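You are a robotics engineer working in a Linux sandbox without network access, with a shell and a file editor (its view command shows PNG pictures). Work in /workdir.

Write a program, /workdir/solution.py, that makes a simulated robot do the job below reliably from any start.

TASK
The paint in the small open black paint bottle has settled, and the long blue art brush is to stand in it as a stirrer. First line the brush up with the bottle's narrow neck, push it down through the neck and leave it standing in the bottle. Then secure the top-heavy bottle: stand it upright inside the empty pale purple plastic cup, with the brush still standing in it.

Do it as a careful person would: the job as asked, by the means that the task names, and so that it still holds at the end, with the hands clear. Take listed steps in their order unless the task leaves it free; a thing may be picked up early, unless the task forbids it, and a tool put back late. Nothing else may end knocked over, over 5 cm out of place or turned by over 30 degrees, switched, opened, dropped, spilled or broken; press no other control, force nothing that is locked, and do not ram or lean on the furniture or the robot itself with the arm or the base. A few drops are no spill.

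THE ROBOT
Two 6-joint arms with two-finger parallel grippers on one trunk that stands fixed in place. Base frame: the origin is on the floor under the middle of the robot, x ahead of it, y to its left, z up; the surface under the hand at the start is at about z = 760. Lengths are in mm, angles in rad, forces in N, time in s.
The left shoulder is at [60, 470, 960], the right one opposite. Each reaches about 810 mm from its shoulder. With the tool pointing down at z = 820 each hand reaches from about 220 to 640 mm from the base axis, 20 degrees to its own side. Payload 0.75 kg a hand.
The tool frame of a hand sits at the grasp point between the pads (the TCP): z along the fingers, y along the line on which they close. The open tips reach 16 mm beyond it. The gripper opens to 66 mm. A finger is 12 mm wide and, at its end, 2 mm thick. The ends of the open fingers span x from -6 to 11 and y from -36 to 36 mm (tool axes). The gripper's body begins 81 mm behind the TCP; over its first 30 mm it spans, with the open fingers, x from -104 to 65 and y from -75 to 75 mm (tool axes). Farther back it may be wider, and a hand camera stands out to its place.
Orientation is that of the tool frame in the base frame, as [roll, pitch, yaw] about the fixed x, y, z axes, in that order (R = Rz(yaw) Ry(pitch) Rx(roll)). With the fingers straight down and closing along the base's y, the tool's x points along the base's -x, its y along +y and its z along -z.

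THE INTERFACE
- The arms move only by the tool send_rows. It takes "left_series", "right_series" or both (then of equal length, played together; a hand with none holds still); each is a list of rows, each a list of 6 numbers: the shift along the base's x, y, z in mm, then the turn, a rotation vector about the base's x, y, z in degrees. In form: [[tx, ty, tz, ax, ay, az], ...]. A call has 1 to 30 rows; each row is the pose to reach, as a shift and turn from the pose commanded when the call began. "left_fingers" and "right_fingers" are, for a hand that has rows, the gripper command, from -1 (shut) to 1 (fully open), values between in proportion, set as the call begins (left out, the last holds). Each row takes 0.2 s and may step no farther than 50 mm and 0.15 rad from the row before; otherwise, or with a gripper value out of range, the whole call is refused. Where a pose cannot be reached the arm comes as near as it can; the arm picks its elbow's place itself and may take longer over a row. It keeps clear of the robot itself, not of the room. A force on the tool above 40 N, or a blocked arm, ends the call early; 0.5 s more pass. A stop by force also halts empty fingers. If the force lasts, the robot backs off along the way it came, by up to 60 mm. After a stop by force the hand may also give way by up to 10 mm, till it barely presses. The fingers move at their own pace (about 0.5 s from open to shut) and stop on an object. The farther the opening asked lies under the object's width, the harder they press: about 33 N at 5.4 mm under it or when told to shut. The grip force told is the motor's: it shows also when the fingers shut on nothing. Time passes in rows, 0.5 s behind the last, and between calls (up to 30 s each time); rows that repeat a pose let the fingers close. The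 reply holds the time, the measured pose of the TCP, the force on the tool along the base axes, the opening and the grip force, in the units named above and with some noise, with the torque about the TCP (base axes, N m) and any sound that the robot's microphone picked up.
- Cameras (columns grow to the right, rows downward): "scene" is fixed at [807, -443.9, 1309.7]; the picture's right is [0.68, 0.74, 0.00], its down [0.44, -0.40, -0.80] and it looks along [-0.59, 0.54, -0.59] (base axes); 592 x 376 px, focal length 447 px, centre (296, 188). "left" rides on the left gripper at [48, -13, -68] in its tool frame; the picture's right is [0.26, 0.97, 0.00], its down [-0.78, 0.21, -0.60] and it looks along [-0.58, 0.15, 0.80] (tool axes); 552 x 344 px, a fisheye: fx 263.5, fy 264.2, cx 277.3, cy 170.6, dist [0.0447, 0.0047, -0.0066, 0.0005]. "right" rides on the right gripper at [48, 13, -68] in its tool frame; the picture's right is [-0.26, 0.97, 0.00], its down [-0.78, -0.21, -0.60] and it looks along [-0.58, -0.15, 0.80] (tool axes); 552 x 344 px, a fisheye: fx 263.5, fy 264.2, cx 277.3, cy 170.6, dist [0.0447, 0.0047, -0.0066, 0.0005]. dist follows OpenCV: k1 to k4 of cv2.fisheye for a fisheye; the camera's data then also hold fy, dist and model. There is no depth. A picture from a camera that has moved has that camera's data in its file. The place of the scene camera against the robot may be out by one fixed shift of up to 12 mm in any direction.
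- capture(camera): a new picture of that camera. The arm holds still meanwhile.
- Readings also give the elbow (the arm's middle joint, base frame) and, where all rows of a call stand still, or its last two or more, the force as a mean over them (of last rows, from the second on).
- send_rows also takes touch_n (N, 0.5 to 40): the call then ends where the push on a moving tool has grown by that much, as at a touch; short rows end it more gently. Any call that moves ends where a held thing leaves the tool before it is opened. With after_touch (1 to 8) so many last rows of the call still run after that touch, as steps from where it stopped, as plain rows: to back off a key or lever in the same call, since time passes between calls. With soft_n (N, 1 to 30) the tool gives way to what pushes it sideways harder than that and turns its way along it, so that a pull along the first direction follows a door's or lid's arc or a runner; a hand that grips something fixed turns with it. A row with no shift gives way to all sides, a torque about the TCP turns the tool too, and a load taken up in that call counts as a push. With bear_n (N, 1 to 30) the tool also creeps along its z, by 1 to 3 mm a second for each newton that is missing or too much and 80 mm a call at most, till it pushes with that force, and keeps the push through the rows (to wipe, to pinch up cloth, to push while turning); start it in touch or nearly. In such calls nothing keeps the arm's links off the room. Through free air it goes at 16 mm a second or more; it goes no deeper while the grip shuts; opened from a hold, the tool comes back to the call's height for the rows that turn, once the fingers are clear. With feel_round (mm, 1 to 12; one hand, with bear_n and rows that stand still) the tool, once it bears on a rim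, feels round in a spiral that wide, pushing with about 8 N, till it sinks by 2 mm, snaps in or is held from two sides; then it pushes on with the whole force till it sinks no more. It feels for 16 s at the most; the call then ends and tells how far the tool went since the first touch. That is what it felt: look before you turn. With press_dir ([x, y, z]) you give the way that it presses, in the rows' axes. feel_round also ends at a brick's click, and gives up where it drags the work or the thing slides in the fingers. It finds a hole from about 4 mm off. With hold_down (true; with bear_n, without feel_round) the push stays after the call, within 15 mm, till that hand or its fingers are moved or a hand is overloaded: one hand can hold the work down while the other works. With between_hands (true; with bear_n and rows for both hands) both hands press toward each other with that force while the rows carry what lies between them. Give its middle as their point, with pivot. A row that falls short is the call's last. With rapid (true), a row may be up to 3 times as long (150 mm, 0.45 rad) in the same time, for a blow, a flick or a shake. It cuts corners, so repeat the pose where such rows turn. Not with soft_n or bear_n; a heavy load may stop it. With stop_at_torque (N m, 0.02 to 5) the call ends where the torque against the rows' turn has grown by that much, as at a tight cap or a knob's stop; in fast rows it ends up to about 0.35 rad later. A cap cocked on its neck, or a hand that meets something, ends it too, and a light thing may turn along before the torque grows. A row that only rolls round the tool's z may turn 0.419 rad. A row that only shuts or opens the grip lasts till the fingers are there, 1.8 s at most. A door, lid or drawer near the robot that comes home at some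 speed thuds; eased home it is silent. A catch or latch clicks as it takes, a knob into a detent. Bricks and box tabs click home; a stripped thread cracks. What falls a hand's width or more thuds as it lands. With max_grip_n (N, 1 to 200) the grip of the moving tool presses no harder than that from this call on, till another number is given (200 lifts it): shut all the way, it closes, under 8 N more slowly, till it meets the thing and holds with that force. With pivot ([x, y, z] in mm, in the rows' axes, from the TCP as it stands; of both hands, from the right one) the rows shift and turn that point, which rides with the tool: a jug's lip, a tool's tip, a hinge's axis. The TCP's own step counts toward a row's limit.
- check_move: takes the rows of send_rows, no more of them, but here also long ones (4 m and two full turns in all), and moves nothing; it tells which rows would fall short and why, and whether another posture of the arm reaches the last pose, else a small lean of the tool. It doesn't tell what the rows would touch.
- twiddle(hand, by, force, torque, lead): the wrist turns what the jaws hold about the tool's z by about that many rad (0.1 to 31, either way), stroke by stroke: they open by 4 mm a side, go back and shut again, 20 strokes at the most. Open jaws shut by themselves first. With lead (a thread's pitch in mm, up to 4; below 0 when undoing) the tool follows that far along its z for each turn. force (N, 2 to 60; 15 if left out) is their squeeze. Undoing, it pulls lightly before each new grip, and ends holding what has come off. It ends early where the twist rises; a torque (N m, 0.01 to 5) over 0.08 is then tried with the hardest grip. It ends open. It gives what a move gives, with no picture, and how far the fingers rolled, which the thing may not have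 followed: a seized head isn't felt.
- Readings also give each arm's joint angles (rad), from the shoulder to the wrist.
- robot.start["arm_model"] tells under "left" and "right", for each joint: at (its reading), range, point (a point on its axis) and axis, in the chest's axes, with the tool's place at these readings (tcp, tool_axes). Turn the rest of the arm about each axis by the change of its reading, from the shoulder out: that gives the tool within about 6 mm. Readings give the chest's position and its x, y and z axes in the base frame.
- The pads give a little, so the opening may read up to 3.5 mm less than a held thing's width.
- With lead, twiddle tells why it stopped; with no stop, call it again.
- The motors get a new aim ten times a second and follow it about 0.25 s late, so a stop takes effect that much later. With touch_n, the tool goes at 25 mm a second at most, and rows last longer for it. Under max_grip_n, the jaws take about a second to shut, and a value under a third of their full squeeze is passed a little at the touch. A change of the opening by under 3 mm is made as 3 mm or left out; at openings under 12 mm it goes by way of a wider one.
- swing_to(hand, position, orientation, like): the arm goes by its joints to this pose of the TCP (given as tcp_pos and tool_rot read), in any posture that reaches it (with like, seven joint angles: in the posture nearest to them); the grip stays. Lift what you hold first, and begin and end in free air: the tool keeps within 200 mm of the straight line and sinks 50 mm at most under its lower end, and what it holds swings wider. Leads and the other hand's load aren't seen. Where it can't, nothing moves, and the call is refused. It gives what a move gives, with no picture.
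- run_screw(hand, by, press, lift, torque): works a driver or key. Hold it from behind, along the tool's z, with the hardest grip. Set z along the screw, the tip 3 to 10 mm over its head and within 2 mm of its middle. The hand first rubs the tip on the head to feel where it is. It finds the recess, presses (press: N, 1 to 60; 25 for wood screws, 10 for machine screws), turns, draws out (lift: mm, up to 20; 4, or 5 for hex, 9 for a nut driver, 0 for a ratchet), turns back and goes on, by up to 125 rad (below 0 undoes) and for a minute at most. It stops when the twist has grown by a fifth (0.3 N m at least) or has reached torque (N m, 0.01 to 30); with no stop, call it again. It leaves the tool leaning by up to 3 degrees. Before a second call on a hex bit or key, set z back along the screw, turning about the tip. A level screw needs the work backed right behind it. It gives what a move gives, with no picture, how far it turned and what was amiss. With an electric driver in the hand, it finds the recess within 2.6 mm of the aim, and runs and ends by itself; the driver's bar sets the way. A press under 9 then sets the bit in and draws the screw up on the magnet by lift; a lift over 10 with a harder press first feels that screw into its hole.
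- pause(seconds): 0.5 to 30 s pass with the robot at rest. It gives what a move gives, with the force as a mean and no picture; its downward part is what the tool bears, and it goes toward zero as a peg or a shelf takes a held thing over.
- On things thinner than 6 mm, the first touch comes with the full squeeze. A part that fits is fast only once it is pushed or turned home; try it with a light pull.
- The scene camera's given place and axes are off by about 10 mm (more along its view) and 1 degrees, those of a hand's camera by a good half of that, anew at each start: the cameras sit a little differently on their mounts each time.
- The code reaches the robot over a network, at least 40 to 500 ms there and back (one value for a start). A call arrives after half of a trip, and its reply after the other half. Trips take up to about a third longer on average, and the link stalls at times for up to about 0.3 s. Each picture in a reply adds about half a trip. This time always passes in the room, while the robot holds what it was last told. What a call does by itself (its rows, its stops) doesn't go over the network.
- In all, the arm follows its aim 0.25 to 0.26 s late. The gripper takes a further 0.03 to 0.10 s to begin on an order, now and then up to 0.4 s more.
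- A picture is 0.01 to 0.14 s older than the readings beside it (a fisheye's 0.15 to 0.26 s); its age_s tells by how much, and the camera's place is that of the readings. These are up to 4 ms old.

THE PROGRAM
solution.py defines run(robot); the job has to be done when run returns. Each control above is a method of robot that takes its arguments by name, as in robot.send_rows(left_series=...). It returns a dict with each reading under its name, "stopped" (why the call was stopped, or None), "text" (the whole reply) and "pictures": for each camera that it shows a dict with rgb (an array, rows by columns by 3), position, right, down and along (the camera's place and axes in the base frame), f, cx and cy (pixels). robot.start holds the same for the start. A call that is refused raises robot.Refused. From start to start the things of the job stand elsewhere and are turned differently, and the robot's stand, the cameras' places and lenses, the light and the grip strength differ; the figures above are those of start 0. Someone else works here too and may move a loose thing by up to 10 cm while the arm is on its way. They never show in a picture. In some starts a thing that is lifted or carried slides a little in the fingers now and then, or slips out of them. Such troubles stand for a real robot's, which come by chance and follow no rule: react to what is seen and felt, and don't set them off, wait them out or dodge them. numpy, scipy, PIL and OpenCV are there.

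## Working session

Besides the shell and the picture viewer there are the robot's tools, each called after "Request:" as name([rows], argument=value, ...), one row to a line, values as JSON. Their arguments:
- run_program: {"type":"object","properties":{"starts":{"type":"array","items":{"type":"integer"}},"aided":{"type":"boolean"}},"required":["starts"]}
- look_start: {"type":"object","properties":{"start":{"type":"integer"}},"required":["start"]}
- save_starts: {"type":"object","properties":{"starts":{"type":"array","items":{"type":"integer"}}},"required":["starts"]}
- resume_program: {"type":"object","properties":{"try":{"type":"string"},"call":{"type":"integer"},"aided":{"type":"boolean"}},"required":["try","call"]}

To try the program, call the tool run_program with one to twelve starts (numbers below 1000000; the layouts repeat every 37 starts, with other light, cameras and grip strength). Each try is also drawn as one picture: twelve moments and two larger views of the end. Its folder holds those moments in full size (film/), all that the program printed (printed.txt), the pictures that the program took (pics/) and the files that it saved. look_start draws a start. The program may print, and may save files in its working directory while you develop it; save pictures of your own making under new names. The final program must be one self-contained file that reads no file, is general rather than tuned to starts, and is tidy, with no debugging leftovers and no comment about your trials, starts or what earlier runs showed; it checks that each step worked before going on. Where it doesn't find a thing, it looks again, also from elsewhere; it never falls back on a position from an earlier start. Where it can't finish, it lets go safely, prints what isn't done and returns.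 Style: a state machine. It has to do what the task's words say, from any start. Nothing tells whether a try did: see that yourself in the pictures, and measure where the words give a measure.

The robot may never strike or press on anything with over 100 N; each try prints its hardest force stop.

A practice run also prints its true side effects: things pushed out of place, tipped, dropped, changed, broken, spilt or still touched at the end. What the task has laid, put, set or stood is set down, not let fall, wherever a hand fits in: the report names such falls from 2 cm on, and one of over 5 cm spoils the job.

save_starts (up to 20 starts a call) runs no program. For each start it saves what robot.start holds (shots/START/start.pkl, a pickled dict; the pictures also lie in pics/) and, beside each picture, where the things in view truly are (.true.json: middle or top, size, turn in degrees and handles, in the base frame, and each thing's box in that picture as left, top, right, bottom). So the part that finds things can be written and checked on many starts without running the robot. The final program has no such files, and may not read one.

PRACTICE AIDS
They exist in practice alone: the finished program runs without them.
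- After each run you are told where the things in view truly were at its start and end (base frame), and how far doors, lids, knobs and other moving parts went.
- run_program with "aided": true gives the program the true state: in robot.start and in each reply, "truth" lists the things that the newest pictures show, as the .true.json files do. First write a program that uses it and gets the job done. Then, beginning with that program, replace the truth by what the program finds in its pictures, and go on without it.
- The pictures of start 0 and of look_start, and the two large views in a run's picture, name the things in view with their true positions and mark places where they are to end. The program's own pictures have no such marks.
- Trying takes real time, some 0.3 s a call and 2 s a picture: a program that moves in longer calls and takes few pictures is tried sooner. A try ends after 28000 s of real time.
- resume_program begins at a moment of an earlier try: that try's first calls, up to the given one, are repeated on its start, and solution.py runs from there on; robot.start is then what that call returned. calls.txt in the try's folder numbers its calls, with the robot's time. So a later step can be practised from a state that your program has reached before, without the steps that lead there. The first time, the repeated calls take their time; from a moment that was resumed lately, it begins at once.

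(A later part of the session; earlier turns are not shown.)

```bash
cd /workdir && cat src/g_arm.py src/f_room.py src/d_fingers.py; cat mk; cat dev/t43.py
```

```text
# ---------------------------------------------------------------- driving an arm

PLAY = np.array([2.0, 11.0, 7.0, 1.5, 3.0, 1.5]) / 1000.0
SAG = np.array([0.0, 15.5, 7.0, 0.0, 3.5, 0.0]) / 1000.0
LEAST_TURN = np.array([0.6, 3.0, 2.0, 2.0, 2.0, 2.0]) / 1000.0
SHOULDER_LOAD = np.array([0.0, 0.02, 0.0, 0.0, 0.0, 0.0]) / 1000.0
GRIP_WIDTHS = {BRUSH: (1.2, 11.0), BOTTLE: (12.5, 19.5)}


class Setback(Exception):
    """A step did not go as planned."""


class Arm:
    """One arm, steered by its readings.

    Each joint sags under its command, and friction leaves it some play to either side.  The
    arm keeps count of its command, takes up the play before a move and centres it afterwards,
    so that the joints do not creep.  `load` lists what it carries (tool frame), first the thing
    in its fingers; `haven` is the pose at which it last left free air.
    """

    def __init__(self, robot, hand):
        self.robot, self.hand = robot, hand
        self.load = ()
        self.partner = self.nominal_mount = self.mount = self.blank = None
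        self.read(robot.start)
        self.haven = self.tool
        self.command = self.joints + self.lead(self.joints, 0.0)

    def read(self, reply):
        self.joints = np.delete(np.array(reply[self.hand + '_joint angles'], float), 2)
        self.tool = Pose(reply[self.hand + '_tcp_pos'],
                         Rotation.from_euler('xyz', reply[self.hand + '_tool_rot']).as_matrix())
        self.opening = reply[self.hand + '_opening']

    def take(self, reply, command):
        self.read(reply)
        self.partner.read(reply)
        self.command = command
        if reply['stopped']:
            self.command = self.joints + self.lead(self.joints, 0.0)
        for arm in (self, self.partner):
            if arm.load and arm.opening < GRIP_WIDTHS[arm.load[0].shape][0]:
                lost, arm.load = arm.load[0], arm.load[1:] if arm.opening > GRIP_WIDTHS[BRUSH][0] else ()
                raise Setback(f'the {lost.shape.name} has slipped out of the fingers')
        if reply['stopped']:
            raise Setback(f"the {self.hand} arm was stopped: {reply['stopped']}")

    def balls(self):
        return arm_balls(self.hand, self.joints, self.opening, self.load)

    def lead(self, joints, ways):
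        """How far the command must be from the joints to move them up (1), down (-1) or not at all (0)."""
        place, _, wrist, _ = arm_frames(self.hand, joints)
        load = SHOULDER_LOAD * norm(flat((place + wrist) / 2 - shoulder(self.hand)))
        return (PLAY + load) * ways - SAG - load

    def course(self, goal, step=20.0):
        """Postures on the straight way to a pose, or None.  The first is the present one."""
        options = postures(self.hand, [self.tool, *line(self.tool, goal, step)])
        jumps = np.abs(np.diff(options, axis=1, prepend=np.broadcast_to(self.joints, (2, 1, 6)))).max((1, 2))
        jumps = np.nan_to_num(jumps, nan=9.0)
        return options[np.argmin(jumps)] if jumps.min() < 0.7 else None

    def send(self, commands):
        origin = pose = tool_pose(self.hand, self.command)
        rows = []
        for joints in commands:
            for pose in line(pose, tool_pose(self.hand, joints), 48.0, 0.14):
                twist = np.degrees(turn_vector(pose.axes @ origin.axes.T))
                rows.append([*map(float, pose.place - origin.place), *map(float, twist)])
        self.take(self.robot.send_rows(**{self.hand + '_series': rows + rows[-1:]}), commands[-1])

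    def follow(self, course):
        """Drive through a list of postures, from the present one, in one call."""
        lead, mark, commands = self.command - course[0], course[0], []
        for last, joints in zip(course, course[1:]):
            moves = np.abs(joints - mark) > LEAST_TURN
            ways = np.sign(joints - mark) * moves
            wanted = self.lead(joints, ways)
            lead = np.where(moves & (((wanted - lead) * ways > 0) | (np.abs(joints - course[0]) > 0.05)), wanted, lead)
            mark = np.where(moves, joints, mark)
            commands += [joints + lead] if commands else [last + lead, joints + lead]
        self.send(commands)

    def move(self, goal, step=20.0):
        """Move the tool in a straight line, `step` mm a row.  With a load the grip is checked every few rows."""
        course = self.course(goal, step)
        if course is None:
            raise Setback(f'the {self.hand} arm has no straight way to its goal')
        rows = 3 if self.load else 20
        for first in range(0, len(course) - 1, rows):
            self.follow(course[first:first + rows + 1])
        if norm(goal.place - self.tool.place) > 25.0:
            raise Setback(f'the {self.hand} arm fell short of its goal')

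    def go(self, goal, step=20.0, within=5.0):
        """Move the tool in a straight line, trim its place to `within` mm and rest there."""
        for _ in range(3):
            self.move(goal, step)
            if norm(goal.place - self.tool.place) <= within:
                break
        self.rest()

    def touch_down(self, goal):
        """Lower the tool to a pose and a little past it, until it is held up, and rest there.

        Gives the height over that pose at which it was held up, or None if it met nothing.
        """
        lag, height = 0.0, self.tool.place[2] - goal.place[2]
        while lag < 5.0 and height > -18.0:
            step = np.clip(height - 5.0, 3.0, 8.0)
            aim = goal.shifted((height - step) * UP)
            if height < 0.0 and self.course(aim) is None:
                break
            self.move(aim, 6.0)
            short, height = self.tool.place[2] - aim.place[2], self.tool.place[2] - goal.place[2]
            lag = lag + short if short > 0.4 * step else 0.0
        self.rest()
        return height if lag >= 5.0 else None

    def rest(self):
        self.send([self.joints + self.lead(self.joints, 0.0)])

    def swing(self, joints, splits=3):
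        """Go to a posture by the joints, through free air.  A swing that is refused is made in halves."""
        command = joints + self.lead(joints, np.sign(joints - self.joints) * (np.abs(joints - self.joints) > 0.05))
        goal = tool_pose(self.hand, command)
        try:
            self.take(self.robot.swing_to(
                hand=self.hand, position=goal.place.tolist(), like=np.insert(command, 2, 0.0).tolist(),
                orientation=Rotation.from_matrix(goal.axes).as_euler('xyz').tolist()), command)
        except self.robot.Refused as refusal:
            if not splits:
                raise Setback(f'the {self.hand} arm cannot swing: {refusal}')
            self.swing((self.joints + joints) / 2, splits - 1)
            self.swing(joints, splits - 1)

    def set_fingers(self, opening):
        order = {self.hand + '_series': [[0.0] * 6] * 4,
                 self.hand + '_fingers': min(2.0 * opening / WIDE_OPEN - 1.0, 1.0)}
        self.take(self.robot.send_rows(**order), self.command)

    def grip(self, things):
        """Shut the fingers on the first of the things (tool frame), and check that it is in them."""
        self.set_fingers(0.0)
        least, most = GRIP_WIDTHS[things[0].shape]
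        if not least < self.opening < most:
            raise Setback(f'the fingers did not close on the {things[0].shape.name}')
        self.load = things

    def let_go(self, opening):
        self.load = ()
        self.set_fingers(opening)
        self.go(backed_off(self.tool, 70.0), 12.0, 10.0)
        self.haven = self.tool

    def withdraw(self):
        """Go back into free air: straight up with a load, else backward with the fingers open."""
        back = self.haven.place - self.tool.place
        if self.load:
            shift = max(back[2], 0.0) * UP
        else:
            self.set_fingers(max(self.opening, BRUSH_OPENING))
            shift = min(back @ self.tool.axes[:, 2], 0.0) * self.tool.axes[:, 2]
        goal, self.haven = self.tool.shifted(shift), self.tool
        if norm(shift) > 5.0:
            self.go(goal, 10.0, 10.0)
            self.haven = self.tool


# ---------------------------------------------------------------- where the arms may go

STAND_FRONT, STAND_TOP = 205.0, 838.0
CELL, FIRST_CELL, CELLS = 10.0, np.array([270.0, -560.0, TABLE + 4.0]), (53, 113, 22)
PATCH, FIRST_PATCH, PATCHES = 5.0, np.array([240.0, -800.0, TABLE]), (180, 320, 1)


def level_patches(views):
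    """A map of the table that is 1 where the pictures all show the same, as they do of something flat."""
    points = FIRST_PATCH + PATCH * np.moveaxis(np.indices(PATCHES), 0, -1)[:, :, 0]
    least, most, count, near = np.full(points.shape, -9.0), 9.0, 0, np.ones((5, 5))
    for view in views:
        seen = view.sees(points)[..., None]
        shade = np.log(view.sample(cv2.blur(view.colour, (3, 3)), view.project(points)) + 15.0)
        least = np.maximum(least, np.where(seen, cv2.erode(shade, near), -9.0))
        most = np.minimum(most, np.where(seen, cv2.dilate(shade, near), 9.0))
        count += seen[..., 0]
    return (((least - most).max(-1) < 0.35) & (count >= 3)).astype(np.float32)


class Room:
    """The clutter on the table: whatever the pictures do not show to be air over bare wood or over something flat."""

    def __init__(self, views, things):
        cells = FIRST_CELL + CELL * np.moveaxis(np.indices(CELLS), 0, -1)
        covered, clear, votes = np.zeros(CELLS, bool), np.zeros(CELLS, bool), np.zeros(CELLS)
        level = level_patches(views)
        for view in views:
            busy = cv2.dilate((cv2.blur(view.maps['foreign'], (7, 7)) > 0.4).astype(np.float32), np.ones((7, 7)))
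            seen, hit = view.sees(cells), view.sample(busy, view.project(cells)) > 0.5
            covered |= seen & hit
            clear |= seen & ~hit
            eye = view.pose.place
            behind = eye + (cells - eye) * (eye[2] - TABLE) / (eye[2] - cells[..., 2:])
            votes += seen * (2.0 * view.sample(level, (behind - FIRST_PATCH)[..., 1::-1] / PATCH) - 1.0)
        front = np.argmax(clear[..., 0].mean(1) > 0.45) + 2
        solid = np.logical_and.accumulate(covered & ~clear, 2)
        solid[:front] = False
        solid[..., 15:] = False
        solid[ball_gaps(np.insert(cells[..., 0, :], 3, 0.0, -1), thing_balls(things)) < 30.0] = False
        self.bare = CELL * distance_transform_edt(~solid[..., 0] & (np.arange(CELLS[0]) >= front)[:, None])
        heights = (solid * (votes < 1.5) * np.arange(CELLS[2])).max(2) * binary_opening(solid[..., 1], np.ones((2, 2)))
        heights = np.maximum.reduce([heights, solid[..., 1], maximum_filter(heights * (heights > 5), 3)])
        solid = (np.arange(CELLS[2]) <= heights[..., None]) & (heights > 0)[..., None]
        solid[-1, :, 0] = True
        self.distance = CELL * distance_transform_edt(~solid)

    def clutter_gaps(self, points):
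        index = (points - FIRST_CELL) / CELL
        inside = np.clip(index, 0, np.array(CELLS) - 1)
        gaps = map_coordinates(self.distance, inside.reshape(-1, 3).T, order=1).reshape(points.shape[:-1])
        return np.hypot(gaps, CELL * norm(index - inside)) - 5.0

    def bare_around(self, points):
        """How far the bare table reaches around points on it."""
        return map_coordinates(self.bare, ((points - FIRST_CELL)[:, :2] / CELL).T, order=1)

    def clearance(self, balls, obstacles, at_work=False):
        """The least gap of an arm's balls in each posture.  Fingers at work may come down to the table."""
        centres, radii = balls[..., :3], balls[..., 3]
        table = centres[..., 2] - radii - TABLE
        if at_work:
            table[..., :2 * len(FINGER_BALLS)] = np.inf
        stand = np.maximum(centres[..., 0] - STAND_FRONT, centres[..., 2] - STAND_TOP) - radii
        return np.minimum.reduce([table, stand, self.clutter_gaps(centres) - radii,
                                  ball_gaps(balls, obstacles)]).min(-1)


# ---------------------------------------------------------------- the fingers in the hand's own picture

PAD_X, TIP_Z = 3.0, 16.0


def finger_outline(opening, eye):
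    """Points on the rims of both fingers near their tips (tool frame), and their outward normals."""
    points, normals = [], []
    for side in (1.0, -1.0):
        outer, near, far, outer_end, far_end = (
            np.array([x, side * (opening / 2 + y), z]) for x, y, z in
            ((8.65, 0.95, 16), (8.0, 0, 16), (-1.5, 0, 16), (15.5, 17.55, -20), (-15.85, 3.83, -25)))
        for a, b, shares, outward in ((outer, outer_end, np.linspace(0.06, 1, 16), (1, side / 2, 1)),
                                      (near, far, np.linspace(0.15, 0.85, 5), (0, -side, 1)),
                                      (far, far_end, np.linspace(0.06, 1, 16), (-1, -side, 0))):
            line = a + shares[:, None] * (b - a)
            normal = unit(np.cross(b - a, line - eye))
            points.append(line)
            normals.append(normal * np.sign(normal @ outward)[:, None])
    return np.vstack(points), np.vstack(normals)


def finger_cover(view, tool, opening):
    """The part of a hand's picture that its own fingers cover."""
    corners = np.array([(8, 0, 16), (-1.5, 0, 16), (9, 1, 16), (-29, 7, -62), (19, 25, -35), (25, 26, -44),
                        (24, 4, -44), (22, 34, -62), (-15, 30, -66), (22, 6, -66)], float)
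    shares = np.linspace(0.0, 1.0, 5)[:, None]
    solid = np.vstack([a + shares * (b - a) for a, b in itertools.combinations(corners, 2)])
    covered = np.zeros(view.valid.shape, np.uint8)
    for side in (1.0, -1.0):
        pixels = view.project(tool.apply((solid + [0.0, opening / 2, 0.0]) * [1.0, side, 1.0]))
        cv2.fillConvexPoly(covered, cv2.convexHull(np.round(pixels).astype(np.int32)), 1)
    return cv2.dilate(covered, np.ones((5, 5), np.uint8)) > 0


def fit_mount(views, nominal):
    """Where a hand's camera sits in the tool frame, from pictures that show its open fingers.

    Gives that pose and the share of the fingers' outline that agrees with it.
    """
    shifts = np.array(list(itertools.product(np.arange(-16.0, 16.1, 2.0), repeat=3)))
    score = -0.002 * norm(shifts)
    for view in views:
        view.pose = nominal
        points, normals = finger_outline(view.opening, nominal.place)
        light = np.log(view.colour[..., 0] + 10.0)
        outside, inside = (view.sample(light, view.project(points + k * normals - shifts[:, None]))
                           for k in (1.5, -1.5))
        score = score + np.clip(outside - inside, -0.7, 0.7).mean(1) / len(views)
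    mount = nominal.shifted(shifts[np.argmax(score)])
    slack = np.repeat([5.0, 0.007], 3)
    for reach in (6, 4, 3, 2, 2):
        rows, targets, weights = [], [], []
        for view in views:
            view.pose = mount
            points, normals = finger_outline(view.opening, mount.place)
            offset, clearness, gain = view.edges(points, normals, None, reach)
            rows.append(-np.hstack([normals, np.cross(points - mount.place, normals)]) * gain[:, None])
            targets.append(offset)
            weights.append(4.0 * clearness)
        rows, targets, weights = np.vstack(rows), np.concatenate(targets), np.concatenate(weights)
        drift = np.r_[mount.place - nominal.place, turn_vector(mount.axes @ nominal.axes.T)]
        step = robust_solution(rows, targets, weights, np.diag(1.0 / slack), -drift / slack, max(0.7, reach / 4.0))
        mount = mount.turned(step[3:], mount.place).shifted(step[:3])
    return mount, np.mean((np.abs(rows @ step - targets) < 1.0) & (weights > 1.0))


#!/bin/bash
cd /workdir
if [ "$1" = d ]; then cat src/*.py dev/debug.py > solution.py; else cat src/*.py > solution.py; fi
python -m py_compile solution.py && wc -l solution.py
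exec(open('/workdir/dev/lib.py').read())
R=[]
for d in sorted(glob.glob('/workdir/runs/02[345]_*')+glob.glob('/workdir/runs/03[569]_*')):
    for m,r in enumerate(pickle.load(open(d+'/log.pkl','rb'))):
        if not r['other']: continue
        k=[i for i,t in enumerate((r['base'],r['other'])) if t[0]=='bottle']
        if not k: continue
        b=mkthing((r['base'],r['other'])[k[0]]); marks=b.at(np.arange(10.,90,10)); sh=[]
        for v in r['views']:
            eye=v['given'][0]; p=eye+np.linspace(1,4,31)[:,None,None]*(marks-eye)
            sh.append(((p[...,0]<STAND_FRONT)&(p[...,0]>-50)&(np.abs(p[...,2]-STAND_TOP+25)<25)).any(0).mean())
        R.append((max(sh),r['out'][k[0]][4] if r['out'] else 0.,k[0],d[14:],m))
for held in (0,1):
  for lo,hi in ((0,.01),(.01,.4),(.4,.7),(.7,1.01)):
    s=np.array([r[1] for r in R if lo<=r[0]<hi and r[2]==held])
    if len(s): print('held' if held else 'standing',lo,hi,len(s),'median %.2f'%np.median(s),np.sort(s)[:6])
print([r for r in R if r[1]<.45])
```

```bash
cd /workdir && cat src/b_view.py src/c_shapes.py src/e_kinematics.py
```

```text
# ---------------------------------------------------------------- pictures

WOOD = np.array([165.0, 102.0, 57.0], np.float32)


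class View:
    """A picture, balanced on the colour of the table, with its camera.

    `pose` is the best estimate of the camera and `given` is what the readings say.
    `slack` tells how far the latter may be out, in mm and rad about the point `pivot`.
    `drift` takes a held thing from where it is now to where it was when the picture was taken.
    """

    def __init__(self, picture, wood=None):
        rgb = np.asarray(picture['rgb'], np.float32)
        self.height, self.width = rgb.shape[:2]
        u, _, vt = np.linalg.svd(np.column_stack([picture['right'], picture['down'], picture['along']]))
        self.given = Pose(picture['position'], u @ vt)
        self.pose = self.given
        self.pivot = self.given.place
        self.slack = (8.0, 0.015)
        self.drift = Pose()
        self.focal = np.array([picture['f'], picture.get('fy', picture['f'])], float)
        self.centre = np.array([picture['cx'], picture['cy']], float)
        self.fisheye = np.array(picture['dist'], float) if picture.get('model') == 'fisheye' else None
        soft = cv2.GaussianBlur(rgb, (0, 0), 0.7)
        self.wood = self._table_colour(soft, wood)
        self.colour = soft * (WOOD / self.wood)
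        self.maps = self._colour_maps()
        self.tool = self.opening = self.valid = None
        self.mask()

    def mask(self, covered=None):
        """Leave out the picture's border, and the pixels marked as covered."""
        self.valid = np.zeros((self.height, self.width), np.float32)
        self.valid[2:-2, 2:-2] = 1.0
        if self.fisheye is not None:
            rows, columns = np.indices(self.valid.shape)
            self.valid[np.hypot(columns - self.centre[0], rows - self.centre[1]) > 1.09 * self.focal[0]] = 0.0
        if covered is not None:
            self.valid[covered] = 0.0

    def fill_from(self, other):
        """Fill in what is masked from another picture that was taken in the same pose."""
        gaps = other.valid > self.valid
        self.valid[gaps], self.colour[gaps] = 1.0, other.colour[gaps] * other.wood / self.wood
        self.maps = self._colour_maps()

    @staticmethod
    def _table_colour(rgb, earlier):
        red, green, blue = (rgb[::3, ::3, k] + 1.0 for k in range(3))
        wooden = ((red > 70) & (red < 250) & (red > 2.1 * blue) & (red < 4.5 * blue)
                  & (red > 1.3 * green) & (red < 2.0 * green))
        if wooden.mean() < 0.03:
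            return WOOD if earlier is None else earlier
        return np.array([np.median(c[wooden]) for c in (red, green, blue)], np.float32)

    def _colour_maps(self):
        """How well each pixel fits each kind of surface, from 0 to 1."""
        red, green, blue = (np.log((self.colour[..., k] + 4.0) / (WOOD[k] + 4.0)) for k in range(3))
        cool = blue - red
        purple = 0.55 * red + 0.45 * blue - green
        dark = 1.0 - smooth_step(self.colour[..., 0], 44.0, 81.0)
        lit = smooth_step(self.colour[..., 1], 20.0, 34.0)
        pale = smooth_step(cool, 0.22, 0.45) * lit
        dim = 1.0 - smooth_step(self.colour[..., 1], 90.0, 140.0)
        deep = np.maximum(smooth_step(cool, 1.1, 1.4),
                          dim * smooth_step(cool + 5.0 * np.minimum(purple, 0.05), 0.95, 1.25))
        maps = {'dark': dark,
                'black': np.maximum(dark, 0.6 * pale * (1.0 - smooth_step(self.colour[..., 0], 75.0, 115.0))),
                'blue': np.maximum(deep, smooth_step(cool, 0.5, 1.2) * smooth_step(purple, 0.02, 0.07)) * lit,
                'tinted': np.maximum(deep, smooth_step(cool, 0.1, 0.4) * smooth_step(purple, 0.03, 0.09)) * lit,
                'lilac': (smooth_step(purple, 0.03, 0.06) * smooth_step(cool, 0.05, 0.2)
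                          * (1.0 - smooth_step(cool, 1.0, 1.2)) * smooth_step(self.colour[..., 1], 12.0, 24.0)),
                'labelled': np.maximum(dark, pale)}
        off_wood = np.maximum(np.abs(cool + 0.16) - 0.16, np.abs(red - green) - 0.05)
        maps['foreign'] = np.maximum(dark, smooth_step(off_wood, 0.12, 0.22))
        return {name: image.astype(np.float32) for name, image in maps.items()}

    def project(self, points):
        local = (np.asarray(points, float) - self.pose.place) @ self.pose.axes
        if self.fisheye is None:
            return local[..., :2] / np.maximum(local[..., 2:], 1e-3) * self.focal + self.centre
        off_axis = np.maximum(np.hypot(local[..., 0], local[..., 1]), 1e-9)
        angle = np.arctan2(off_axis, local[..., 2])
        square, k = np.minimum(angle, 1.6) ** 2, self.fisheye
        radius = angle * (1 + square * (k[0] + square * (k[1] + square * (k[2] + square * k[3]))))
        return local[..., :2] * (radius / off_axis)[..., None] * self.focal + self.centre

    @staticmethod
    def sample(image, pixels):
        shape = pixels.shape[:-1]
        grid = np.clip(pixels, -9, 9999).astype(np.float32).reshape(-1, 2)
        count = len(grid)
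        grid = np.vstack([grid, np.zeros((1024 - count % 1024, 2), np.float32)]).reshape(-1, 1024, 2)
        values = cv2.remap(image, grid, None, cv2.INTER_LINEAR)
        return values.reshape((-1,) + image.shape[2:])[:count].reshape(shape + image.shape[2:])

    def sees(self, points):
        return self.sample(self.valid, self.project(points)) > 0.99

    def edges(self, points, normals, kinds, reach):
        """Seek a rim near points of its expected outline.  `kinds` names each one's colour map (None: a finger).

        Gives how far outward the rim lies (pixels), how clear it is (0 to 1), and the
        pixels per mm at each point.
        """
        pixels = self.project(points)
        tangents = np.cross(normals, unit(points - self.pose.place))
        along = unit(self.project(points + 0.2 * tangents) - pixels)
        across = along[:, ::-1] * [1.0, -1.0]
        gain = np.sum((self.project(points + 0.2 * normals) - pixels) * across, 1) / 0.2
        across *= np.sign(gain)[:, None]
        steps = np.arange(-2 * reach - 6, 2 * reach + 7) / 2.0
        grid = (pixels[:, None, None] + steps[None, :, None, None] * across[:, None, None]
                + np.array([-1.2, 0.0, 1.2])[None, None, :, None] * along[:, None, None])
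        colour = self.sample(self.colour, grid).mean(2)
        count = len(steps) - 10

        def window(values, lag):
            return values[:, 5 + lag:5 + lag + count]

        change = window(colour, 2) - window(colour, -2)
        size = norm(change)
        if kinds is None:
            gate = smooth_step(change[..., 0], 0.0, 6.0) * (1.0 - smooth_step(window(colour, -4)[..., 0], 90, 140))
        else:
            inside = sum((kinds == kind)[:, None] * self.sample(self.maps[kind], grid).mean(2) for kind in set(kinds))
            common = 0.55 if kinds[0] in ('black', 'labelled') else 0.8
            gate = np.maximum(window(inside, -2), window(inside, -4)) - common * window(inside, 5)
        places = steps[5:-5]
        peak = np.zeros(size.shape, bool)
        peak[:, 1:-1] = (size[:, 1:-1] >= size[:, :-2]) & (size[:, 1:-1] > size[:, 2:])
        strength = np.sqrt(size * 30.0) * np.clip(gate, 0.0, 1.0) * peak * (size > 7.0)
        best = np.clip(np.argmax(strength * np.exp(-0.4 * (places / reach) ** 2), 1), 1, count - 2)
        rows = np.arange(len(best))
        before, at, after = (size[rows, best + k] for k in (-1, 0, 1))
        offset = places[best] + 0.25 * np.clip((after - before) / np.maximum(2 * at - before - after, 1e-6), -1, 1)
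        seen = self.sample(self.valid, pixels + offset[:, None] * across) > 0.99
        return offset, smooth_step(strength[rows, best], 4.0, 20.0) * seen, np.abs(gain)


# ---------------------------------------------------------------- round things and their outlines

class Shape:
    """A solid of revolution, given as (height, radius) pairs, and how it looks.

    `bands` are its zones, as (low, high, colour map, weight).
    """

    def __init__(self, name, profile, bands):
        self.name, self.bands = name, bands
        self.heights, self.radii = np.array(profile, float).T
        self.low, self.high, self.widest = self.heights[0], self.heights[-1], self.radii.max()

    def radius(self, height):
        return np.interp(height, self.heights, self.radii, left=-9.0, right=-9.0)

    def kinds(self, heights):
        """The name of the colour map that fits each height."""
        low, high, kinds, _ = map(np.array, zip(*self.bands))
        return kinds[np.argmin(np.maximum(low - heights[:, None], heights[:, None] - high), 1)]


BOTTLE = Shape('bottle', [(0, 15.5), (2, 17.2), (69, 17.2), (73, 16.3), (76, 14.3), (79, 11.3), (82, 8.5), (96, 8.5)],
               [(64, 94, 'black', 1.0), (14, 58, 'labelled', 1.0), (2, 10, 'black', 0.5)])
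CUP = Shape('cup', [(0, 22.3), (2, 23.5), (70, 29.4), (71, 30.6), (73, 30.6)],
            [(38, 71, 'lilac', 1.0), (8, 34, 'lilac', 1.0)])
BRUSH = Shape('brush', [(58, 3.1), (74, 4.0), (88, 4.55), (108, 4.15), (175, 2.85), (225, 1.45)],
              [(64, 135, 'blue', 1.0), (140, 215, 'blue', 1.0)])
CUP_FLOOR = 4.0
BRUSH_LYING = 4.7


class Thing:
    """A shape at a place.  The origin is the middle of the foot, or the tip of the bristles."""

    def __init__(self, shape, origin, axis, standing=True):
        self.shape, self.standing = shape, standing
        self.origin, self.axis = np.array(origin, float), unit(axis)
        self.support = self.score = self.taper = 0.0

    def at(self, height):
        return self.origin + np.multiply.outer(height, self.axis)

    @property
    def middle(self):
        return self.at((self.shape.low + self.shape.high) / 2)

    def moved(self, pose, standing=None):
        return Thing(self.shape, pose.apply(self.origin), pose.axes @ self.axis,
                     self.standing if standing is None else standing)

    def copy(self, standing=None):
        return self.moved(Pose(), standing)

    def reversed(self):
        return Thing(self.shape, 2 * self.middle - self.origin, -self.axis, self.standing)

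    def on_table(self):
        if self.shape is BRUSH:
            return Thing(BRUSH, flat(self.origin) + (TABLE + BRUSH_LYING) * UP, flat(self.axis))
        return Thing(self.shape, flat(self.origin) + TABLE * UP, UP)

    def depth(self, points):
        """How far the points lie inside the thing (below 0: outside)."""
        height = (points - self.origin) @ self.axis
        return self.shape.radius(height) - norm(points - self.at(height))

    def hides(self, points, eye):
        """Whether the thing stands between each point and the eye."""
        rays = points - eye
        reach = (self.shape.high - self.shape.low) / 2 + self.shape.widest
        ranges = norm(self.middle - eye) + np.arange(-reach, reach, 3.0)
        inside = self.depth(eye + unit(rays)[:, None] * ranges[:, None]) > -1.0
        return (inside & (ranges < norm(rays)[:, None])).any(1)

    def outline(self, eye, gap):
        """Points about `gap` apart on the outline as seen from the eye, and their outward normals."""
        heights = np.r_[self.shape.low, self.shape.heights, self.shape.high]
        radii = np.r_[0.0, self.shape.radii, 0.0]
        rise = (eye - self.origin) @ self.axis
        toward = eye - self.at(rise)
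        distance = max(norm(toward), 1e-3)
        toward = unit(toward)
        aside = np.cross(self.axis, toward)
        faces = unit(np.column_stack([np.diff(heights), -np.diff(radii)]))
        cosine = (radii[:-1] + faces[:, 1] * (heights[:-1] - rise) / np.maximum(faces[:, 0], 1e-9)) / distance
        limb = np.arccos(np.clip(cosine, -1.0, 1.0))
        marks = []
        for k, face in enumerate(faces):
            step_h, step_r = heights[k + 1] - heights[k], radii[k + 1] - radii[k]
            if abs(cosine[k]) < 1.0:
                count = int(round(np.hypot(step_h, step_r) / gap))
                marks += [(heights[k] + step_h * t, radii[k] + step_r * t, limb[k], *face)
                          for t in (np.arange(count) + 0.5) / max(count, 1)]
            if k + 1 < len(faces):
                count = int(round(abs(limb[k + 1] - limb[k]) * radii[k + 1] / gap))
                for t in (np.arange(count) + 0.5) / max(count, 1):
                    angle = limb[k] + (limb[k + 1] - limb[k]) * t
                    normal = unit([rise - heights[k + 1], radii[k + 1] - distance * np.cos(angle)])
                    marks.append((heights[k + 1], radii[k + 1], angle,
                                  *normal * np.sign(normal @ (face + faces[k + 1]))))
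        if not marks:
            return np.zeros((0, 3)), np.zeros((0, 3))
        height, radius, angle, outward, upward = np.vstack([marks, np.array(marks) * [1, 1, -1, 1, 1]]).T
        spokes = np.cos(angle)[:, None] * toward + np.sin(angle)[:, None] * aside
        points = self.at(height) + radius[:, None] * spokes
        normals = outward[:, None] * spokes + (upward * (np.abs(upward) > 0.1))[:, None] * self.axis
        ray = unit(points - eye)[:, None] * np.arange(-100.0, 101.0, 2.5)[:, None]
        outer = self.depth((points + 0.3 * normals)[:, None] + ray).max(1) < 0.0
        return points[outer], normals[outer]


# ---------------------------------------------------------------- the arms as a model

UPPER_ARM, FOREARM, HAND_LENGTH, CRANK = 305.9, 300.0, 199.7, 0.1974
LOWEST = np.array([-3.054, -1.815, 0.035, -3.054, -1.833, -3.054]) + 0.015
HIGHEST = np.array([3.054, 1.222, 3.107, 3.054, 2.199, 3.054]) - 0.015
WIDE_OPEN, NECK_OPENING, BRUSH_OPENING = 66.0, 50.0, 32.0


def shoulder(hand):
    return np.array([60.0, -470.0 * SIDE[hand], 960.0])


def about(axis, angles):
    """Turn matrices about a base axis (0 to 2) for an array of angles."""
    i, j = (axis + 1) % 3, (axis + 2) % 3
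    matrices = np.zeros(np.shape(angles) + (3, 3))
    matrices[..., axis, axis] = 1.0
    matrices[..., i, i] = matrices[..., j, j] = np.cos(angles)
    matrices[..., j, i] = np.sin(angles)
    matrices[..., i, j] = -np.sin(angles)
    return matrices


def arm_frames(hand, joints):
    """The place and axes of the tool, the wrist and the elbow for an array of postures."""
    waist, lift, bend, roll, pitch, spin = np.moveaxis(np.asarray(joints, float), -1, 0)
    base = about(2, SIDE[hand] * waist)
    elbow = shoulder(hand) + UPPER_ARM * (base @ about(1, lift + CRANK))[..., 2]
    forearm = base @ about(1, lift + bend)
    wrist = elbow + FOREARM * forearm[..., 2]
    axes = forearm @ about(2, SIDE[hand] * roll) @ about(1, pitch) @ about(2, SIDE[hand] * spin)
    return wrist + HAND_LENGTH * axes[..., 2], axes, wrist, elbow


def tool_pose(hand, joints):
    return Pose(*arm_frames(hand, joints)[:2])


def postures(hand, poses):
    """Joint angles for each pose, with the wrist bent either way: (2, poses, 6).  NaN where out of reach."""
    axes = np.array([pose.axes for pose in poses])
    reach = np.array([pose.place for pose in poses]) - HAND_LENGTH * axes[..., 2] - shoulder(hand)
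    cosine = (norm(reach) ** 2 - UPPER_ARM ** 2 - FOREARM ** 2) / (2 * UPPER_ARM * FOREARM)
    bend = np.arccos(np.clip(cosine, -1.0, 1.0))
    lift = (np.arctan2(norm(reach[:, :2]), reach[:, 2])
            - np.arctan2(FOREARM * np.sin(bend), UPPER_ARM + FOREARM * np.cos(bend)))
    rest = np.swapaxes(about(2, bearing(reach)) @ about(1, lift + bend), 1, 2) @ axes
    joints = np.array([np.column_stack([
        SIDE[hand] * bearing(reach), lift - CRANK, bend + CRANK,
        SIDE[hand] * np.arctan2(way * rest[:, 1, 2], way * rest[:, 0, 2]),
        way * np.arccos(np.clip(rest[:, 2, 2], -1.0, 1.0)),
        SIDE[hand] * np.arctan2(way * rest[:, 2, 1], -way * rest[:, 2, 0])]) for way in (1.0, -1.0)])
    joints[((joints < LOWEST) | (joints > HIGHEST)).any(-1) | (cosine > 0.97)] = np.nan
    return joints


def aimed(azimuth, pitch, camera_up=False):
    """Tool axes with the fingers pointing `pitch` below the horizon and closing sideways."""
    axes = about(2, azimuth) @ about(1, np.pi / 2 + pitch)
    return axes * [-1.0, -1.0, 1.0] if camera_up else axes


def backed_off(pose, distance):
    return pose.shifted(-distance * pose.axes[:, 2])


def between(start, end, share):
    twist = turn_vector(end.axes @ start.axes.T)
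    return start.turned(twist * share, start.place).shifted((end.place - start.place) * share)


def line(start, end, step, turn_step=0.08):
    """Poses on the straight way from one pose to another, without the first."""
    twist = norm(turn_vector(end.axes @ start.axes.T))
    count = int(np.ceil(max(norm(end.place - start.place) / step, twist / turn_step, 1.0)))
    return [between(start, end, share) for share in np.arange(1, count + 1) / count]


FINGER_BALLS = np.array([(3, 3, 9, 7), (2, 8, -10, 13), (0, 14, -35, 21), (-3, 16, -60, 24)], float)
HAND_BALLS = np.array([(0, -52, -96, 27), (0, 0, -100, 32), (0, 52, -96, 27), (-45, 0, -112, 35), (-76, 0, -108, 34),
                       (47, 0, -78, 24), (35, 0, -105, 28), (0, 0, -148, 36)], float)


def arm_balls(hand, joints, opening, load=()):
    """Balls (x, y, z, radius) that cover an arm in each posture: first its fingers, last its load."""
    place, axes, wrist, elbow = arm_frames(hand, joints)
    fingers = FINGER_BALLS + [0.0, opening / 2, 0.0, 0.0]

    def carried(balls):
        centres = place[..., None, :] + balls[:, :3] @ np.swapaxes(axes, -1, -2)
        return np.concatenate([centres, np.broadcast_to(balls[:, 3:], centres.shape[:-1] + (1,))], -1)

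    def link(start, end, shares):
        centres = start[..., None, :] + np.array(shares)[:, None] * (end - start)[..., None, :]
        return np.concatenate([centres, np.full(centres.shape[:-1] + (1,), 36.0)], -1)

    return np.concatenate([carried(np.vstack([fingers, fingers * [1, -1, 1, 1], HAND_BALLS])),
                           link(wrist, elbow, (0.0, 0.17, 0.35, 0.55, 0.75, 1.0)),
                           link(elbow, shoulder(hand), (0.25, 0.5)), carried(thing_balls(load))], -2)


def thing_balls(things):
    """Balls that cover the things given."""
    chains = {BOTTLE: [(15, 20), (40, 19), (62, 20), (87, 11)], CUP: [(22, 30), (52, 37)],
              BRUSH: [(height, 6) for height in range(5, 230, 18)]}
    return np.array([(*thing.at(height), radius) for thing in things if thing
                     for height, radius in chains[thing.shape]]).reshape(-1, 4)


def ball_gaps(balls, others):
    """How far each of the balls is from the nearest of the others."""
    if not len(others):
        return np.full(balls.shape[:-1], 999.0)
    squares = (np.sum(balls[..., :3] ** 2, -1)[..., None] - 2 * balls[..., :3] @ others[:, :3].T
               + np.sum(others[:, :3] ** 2, -1))
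    return (np.sqrt(np.maximum(squares, 0.0)) - others[:, 3]).min(-1) - balls[..., 3]
```

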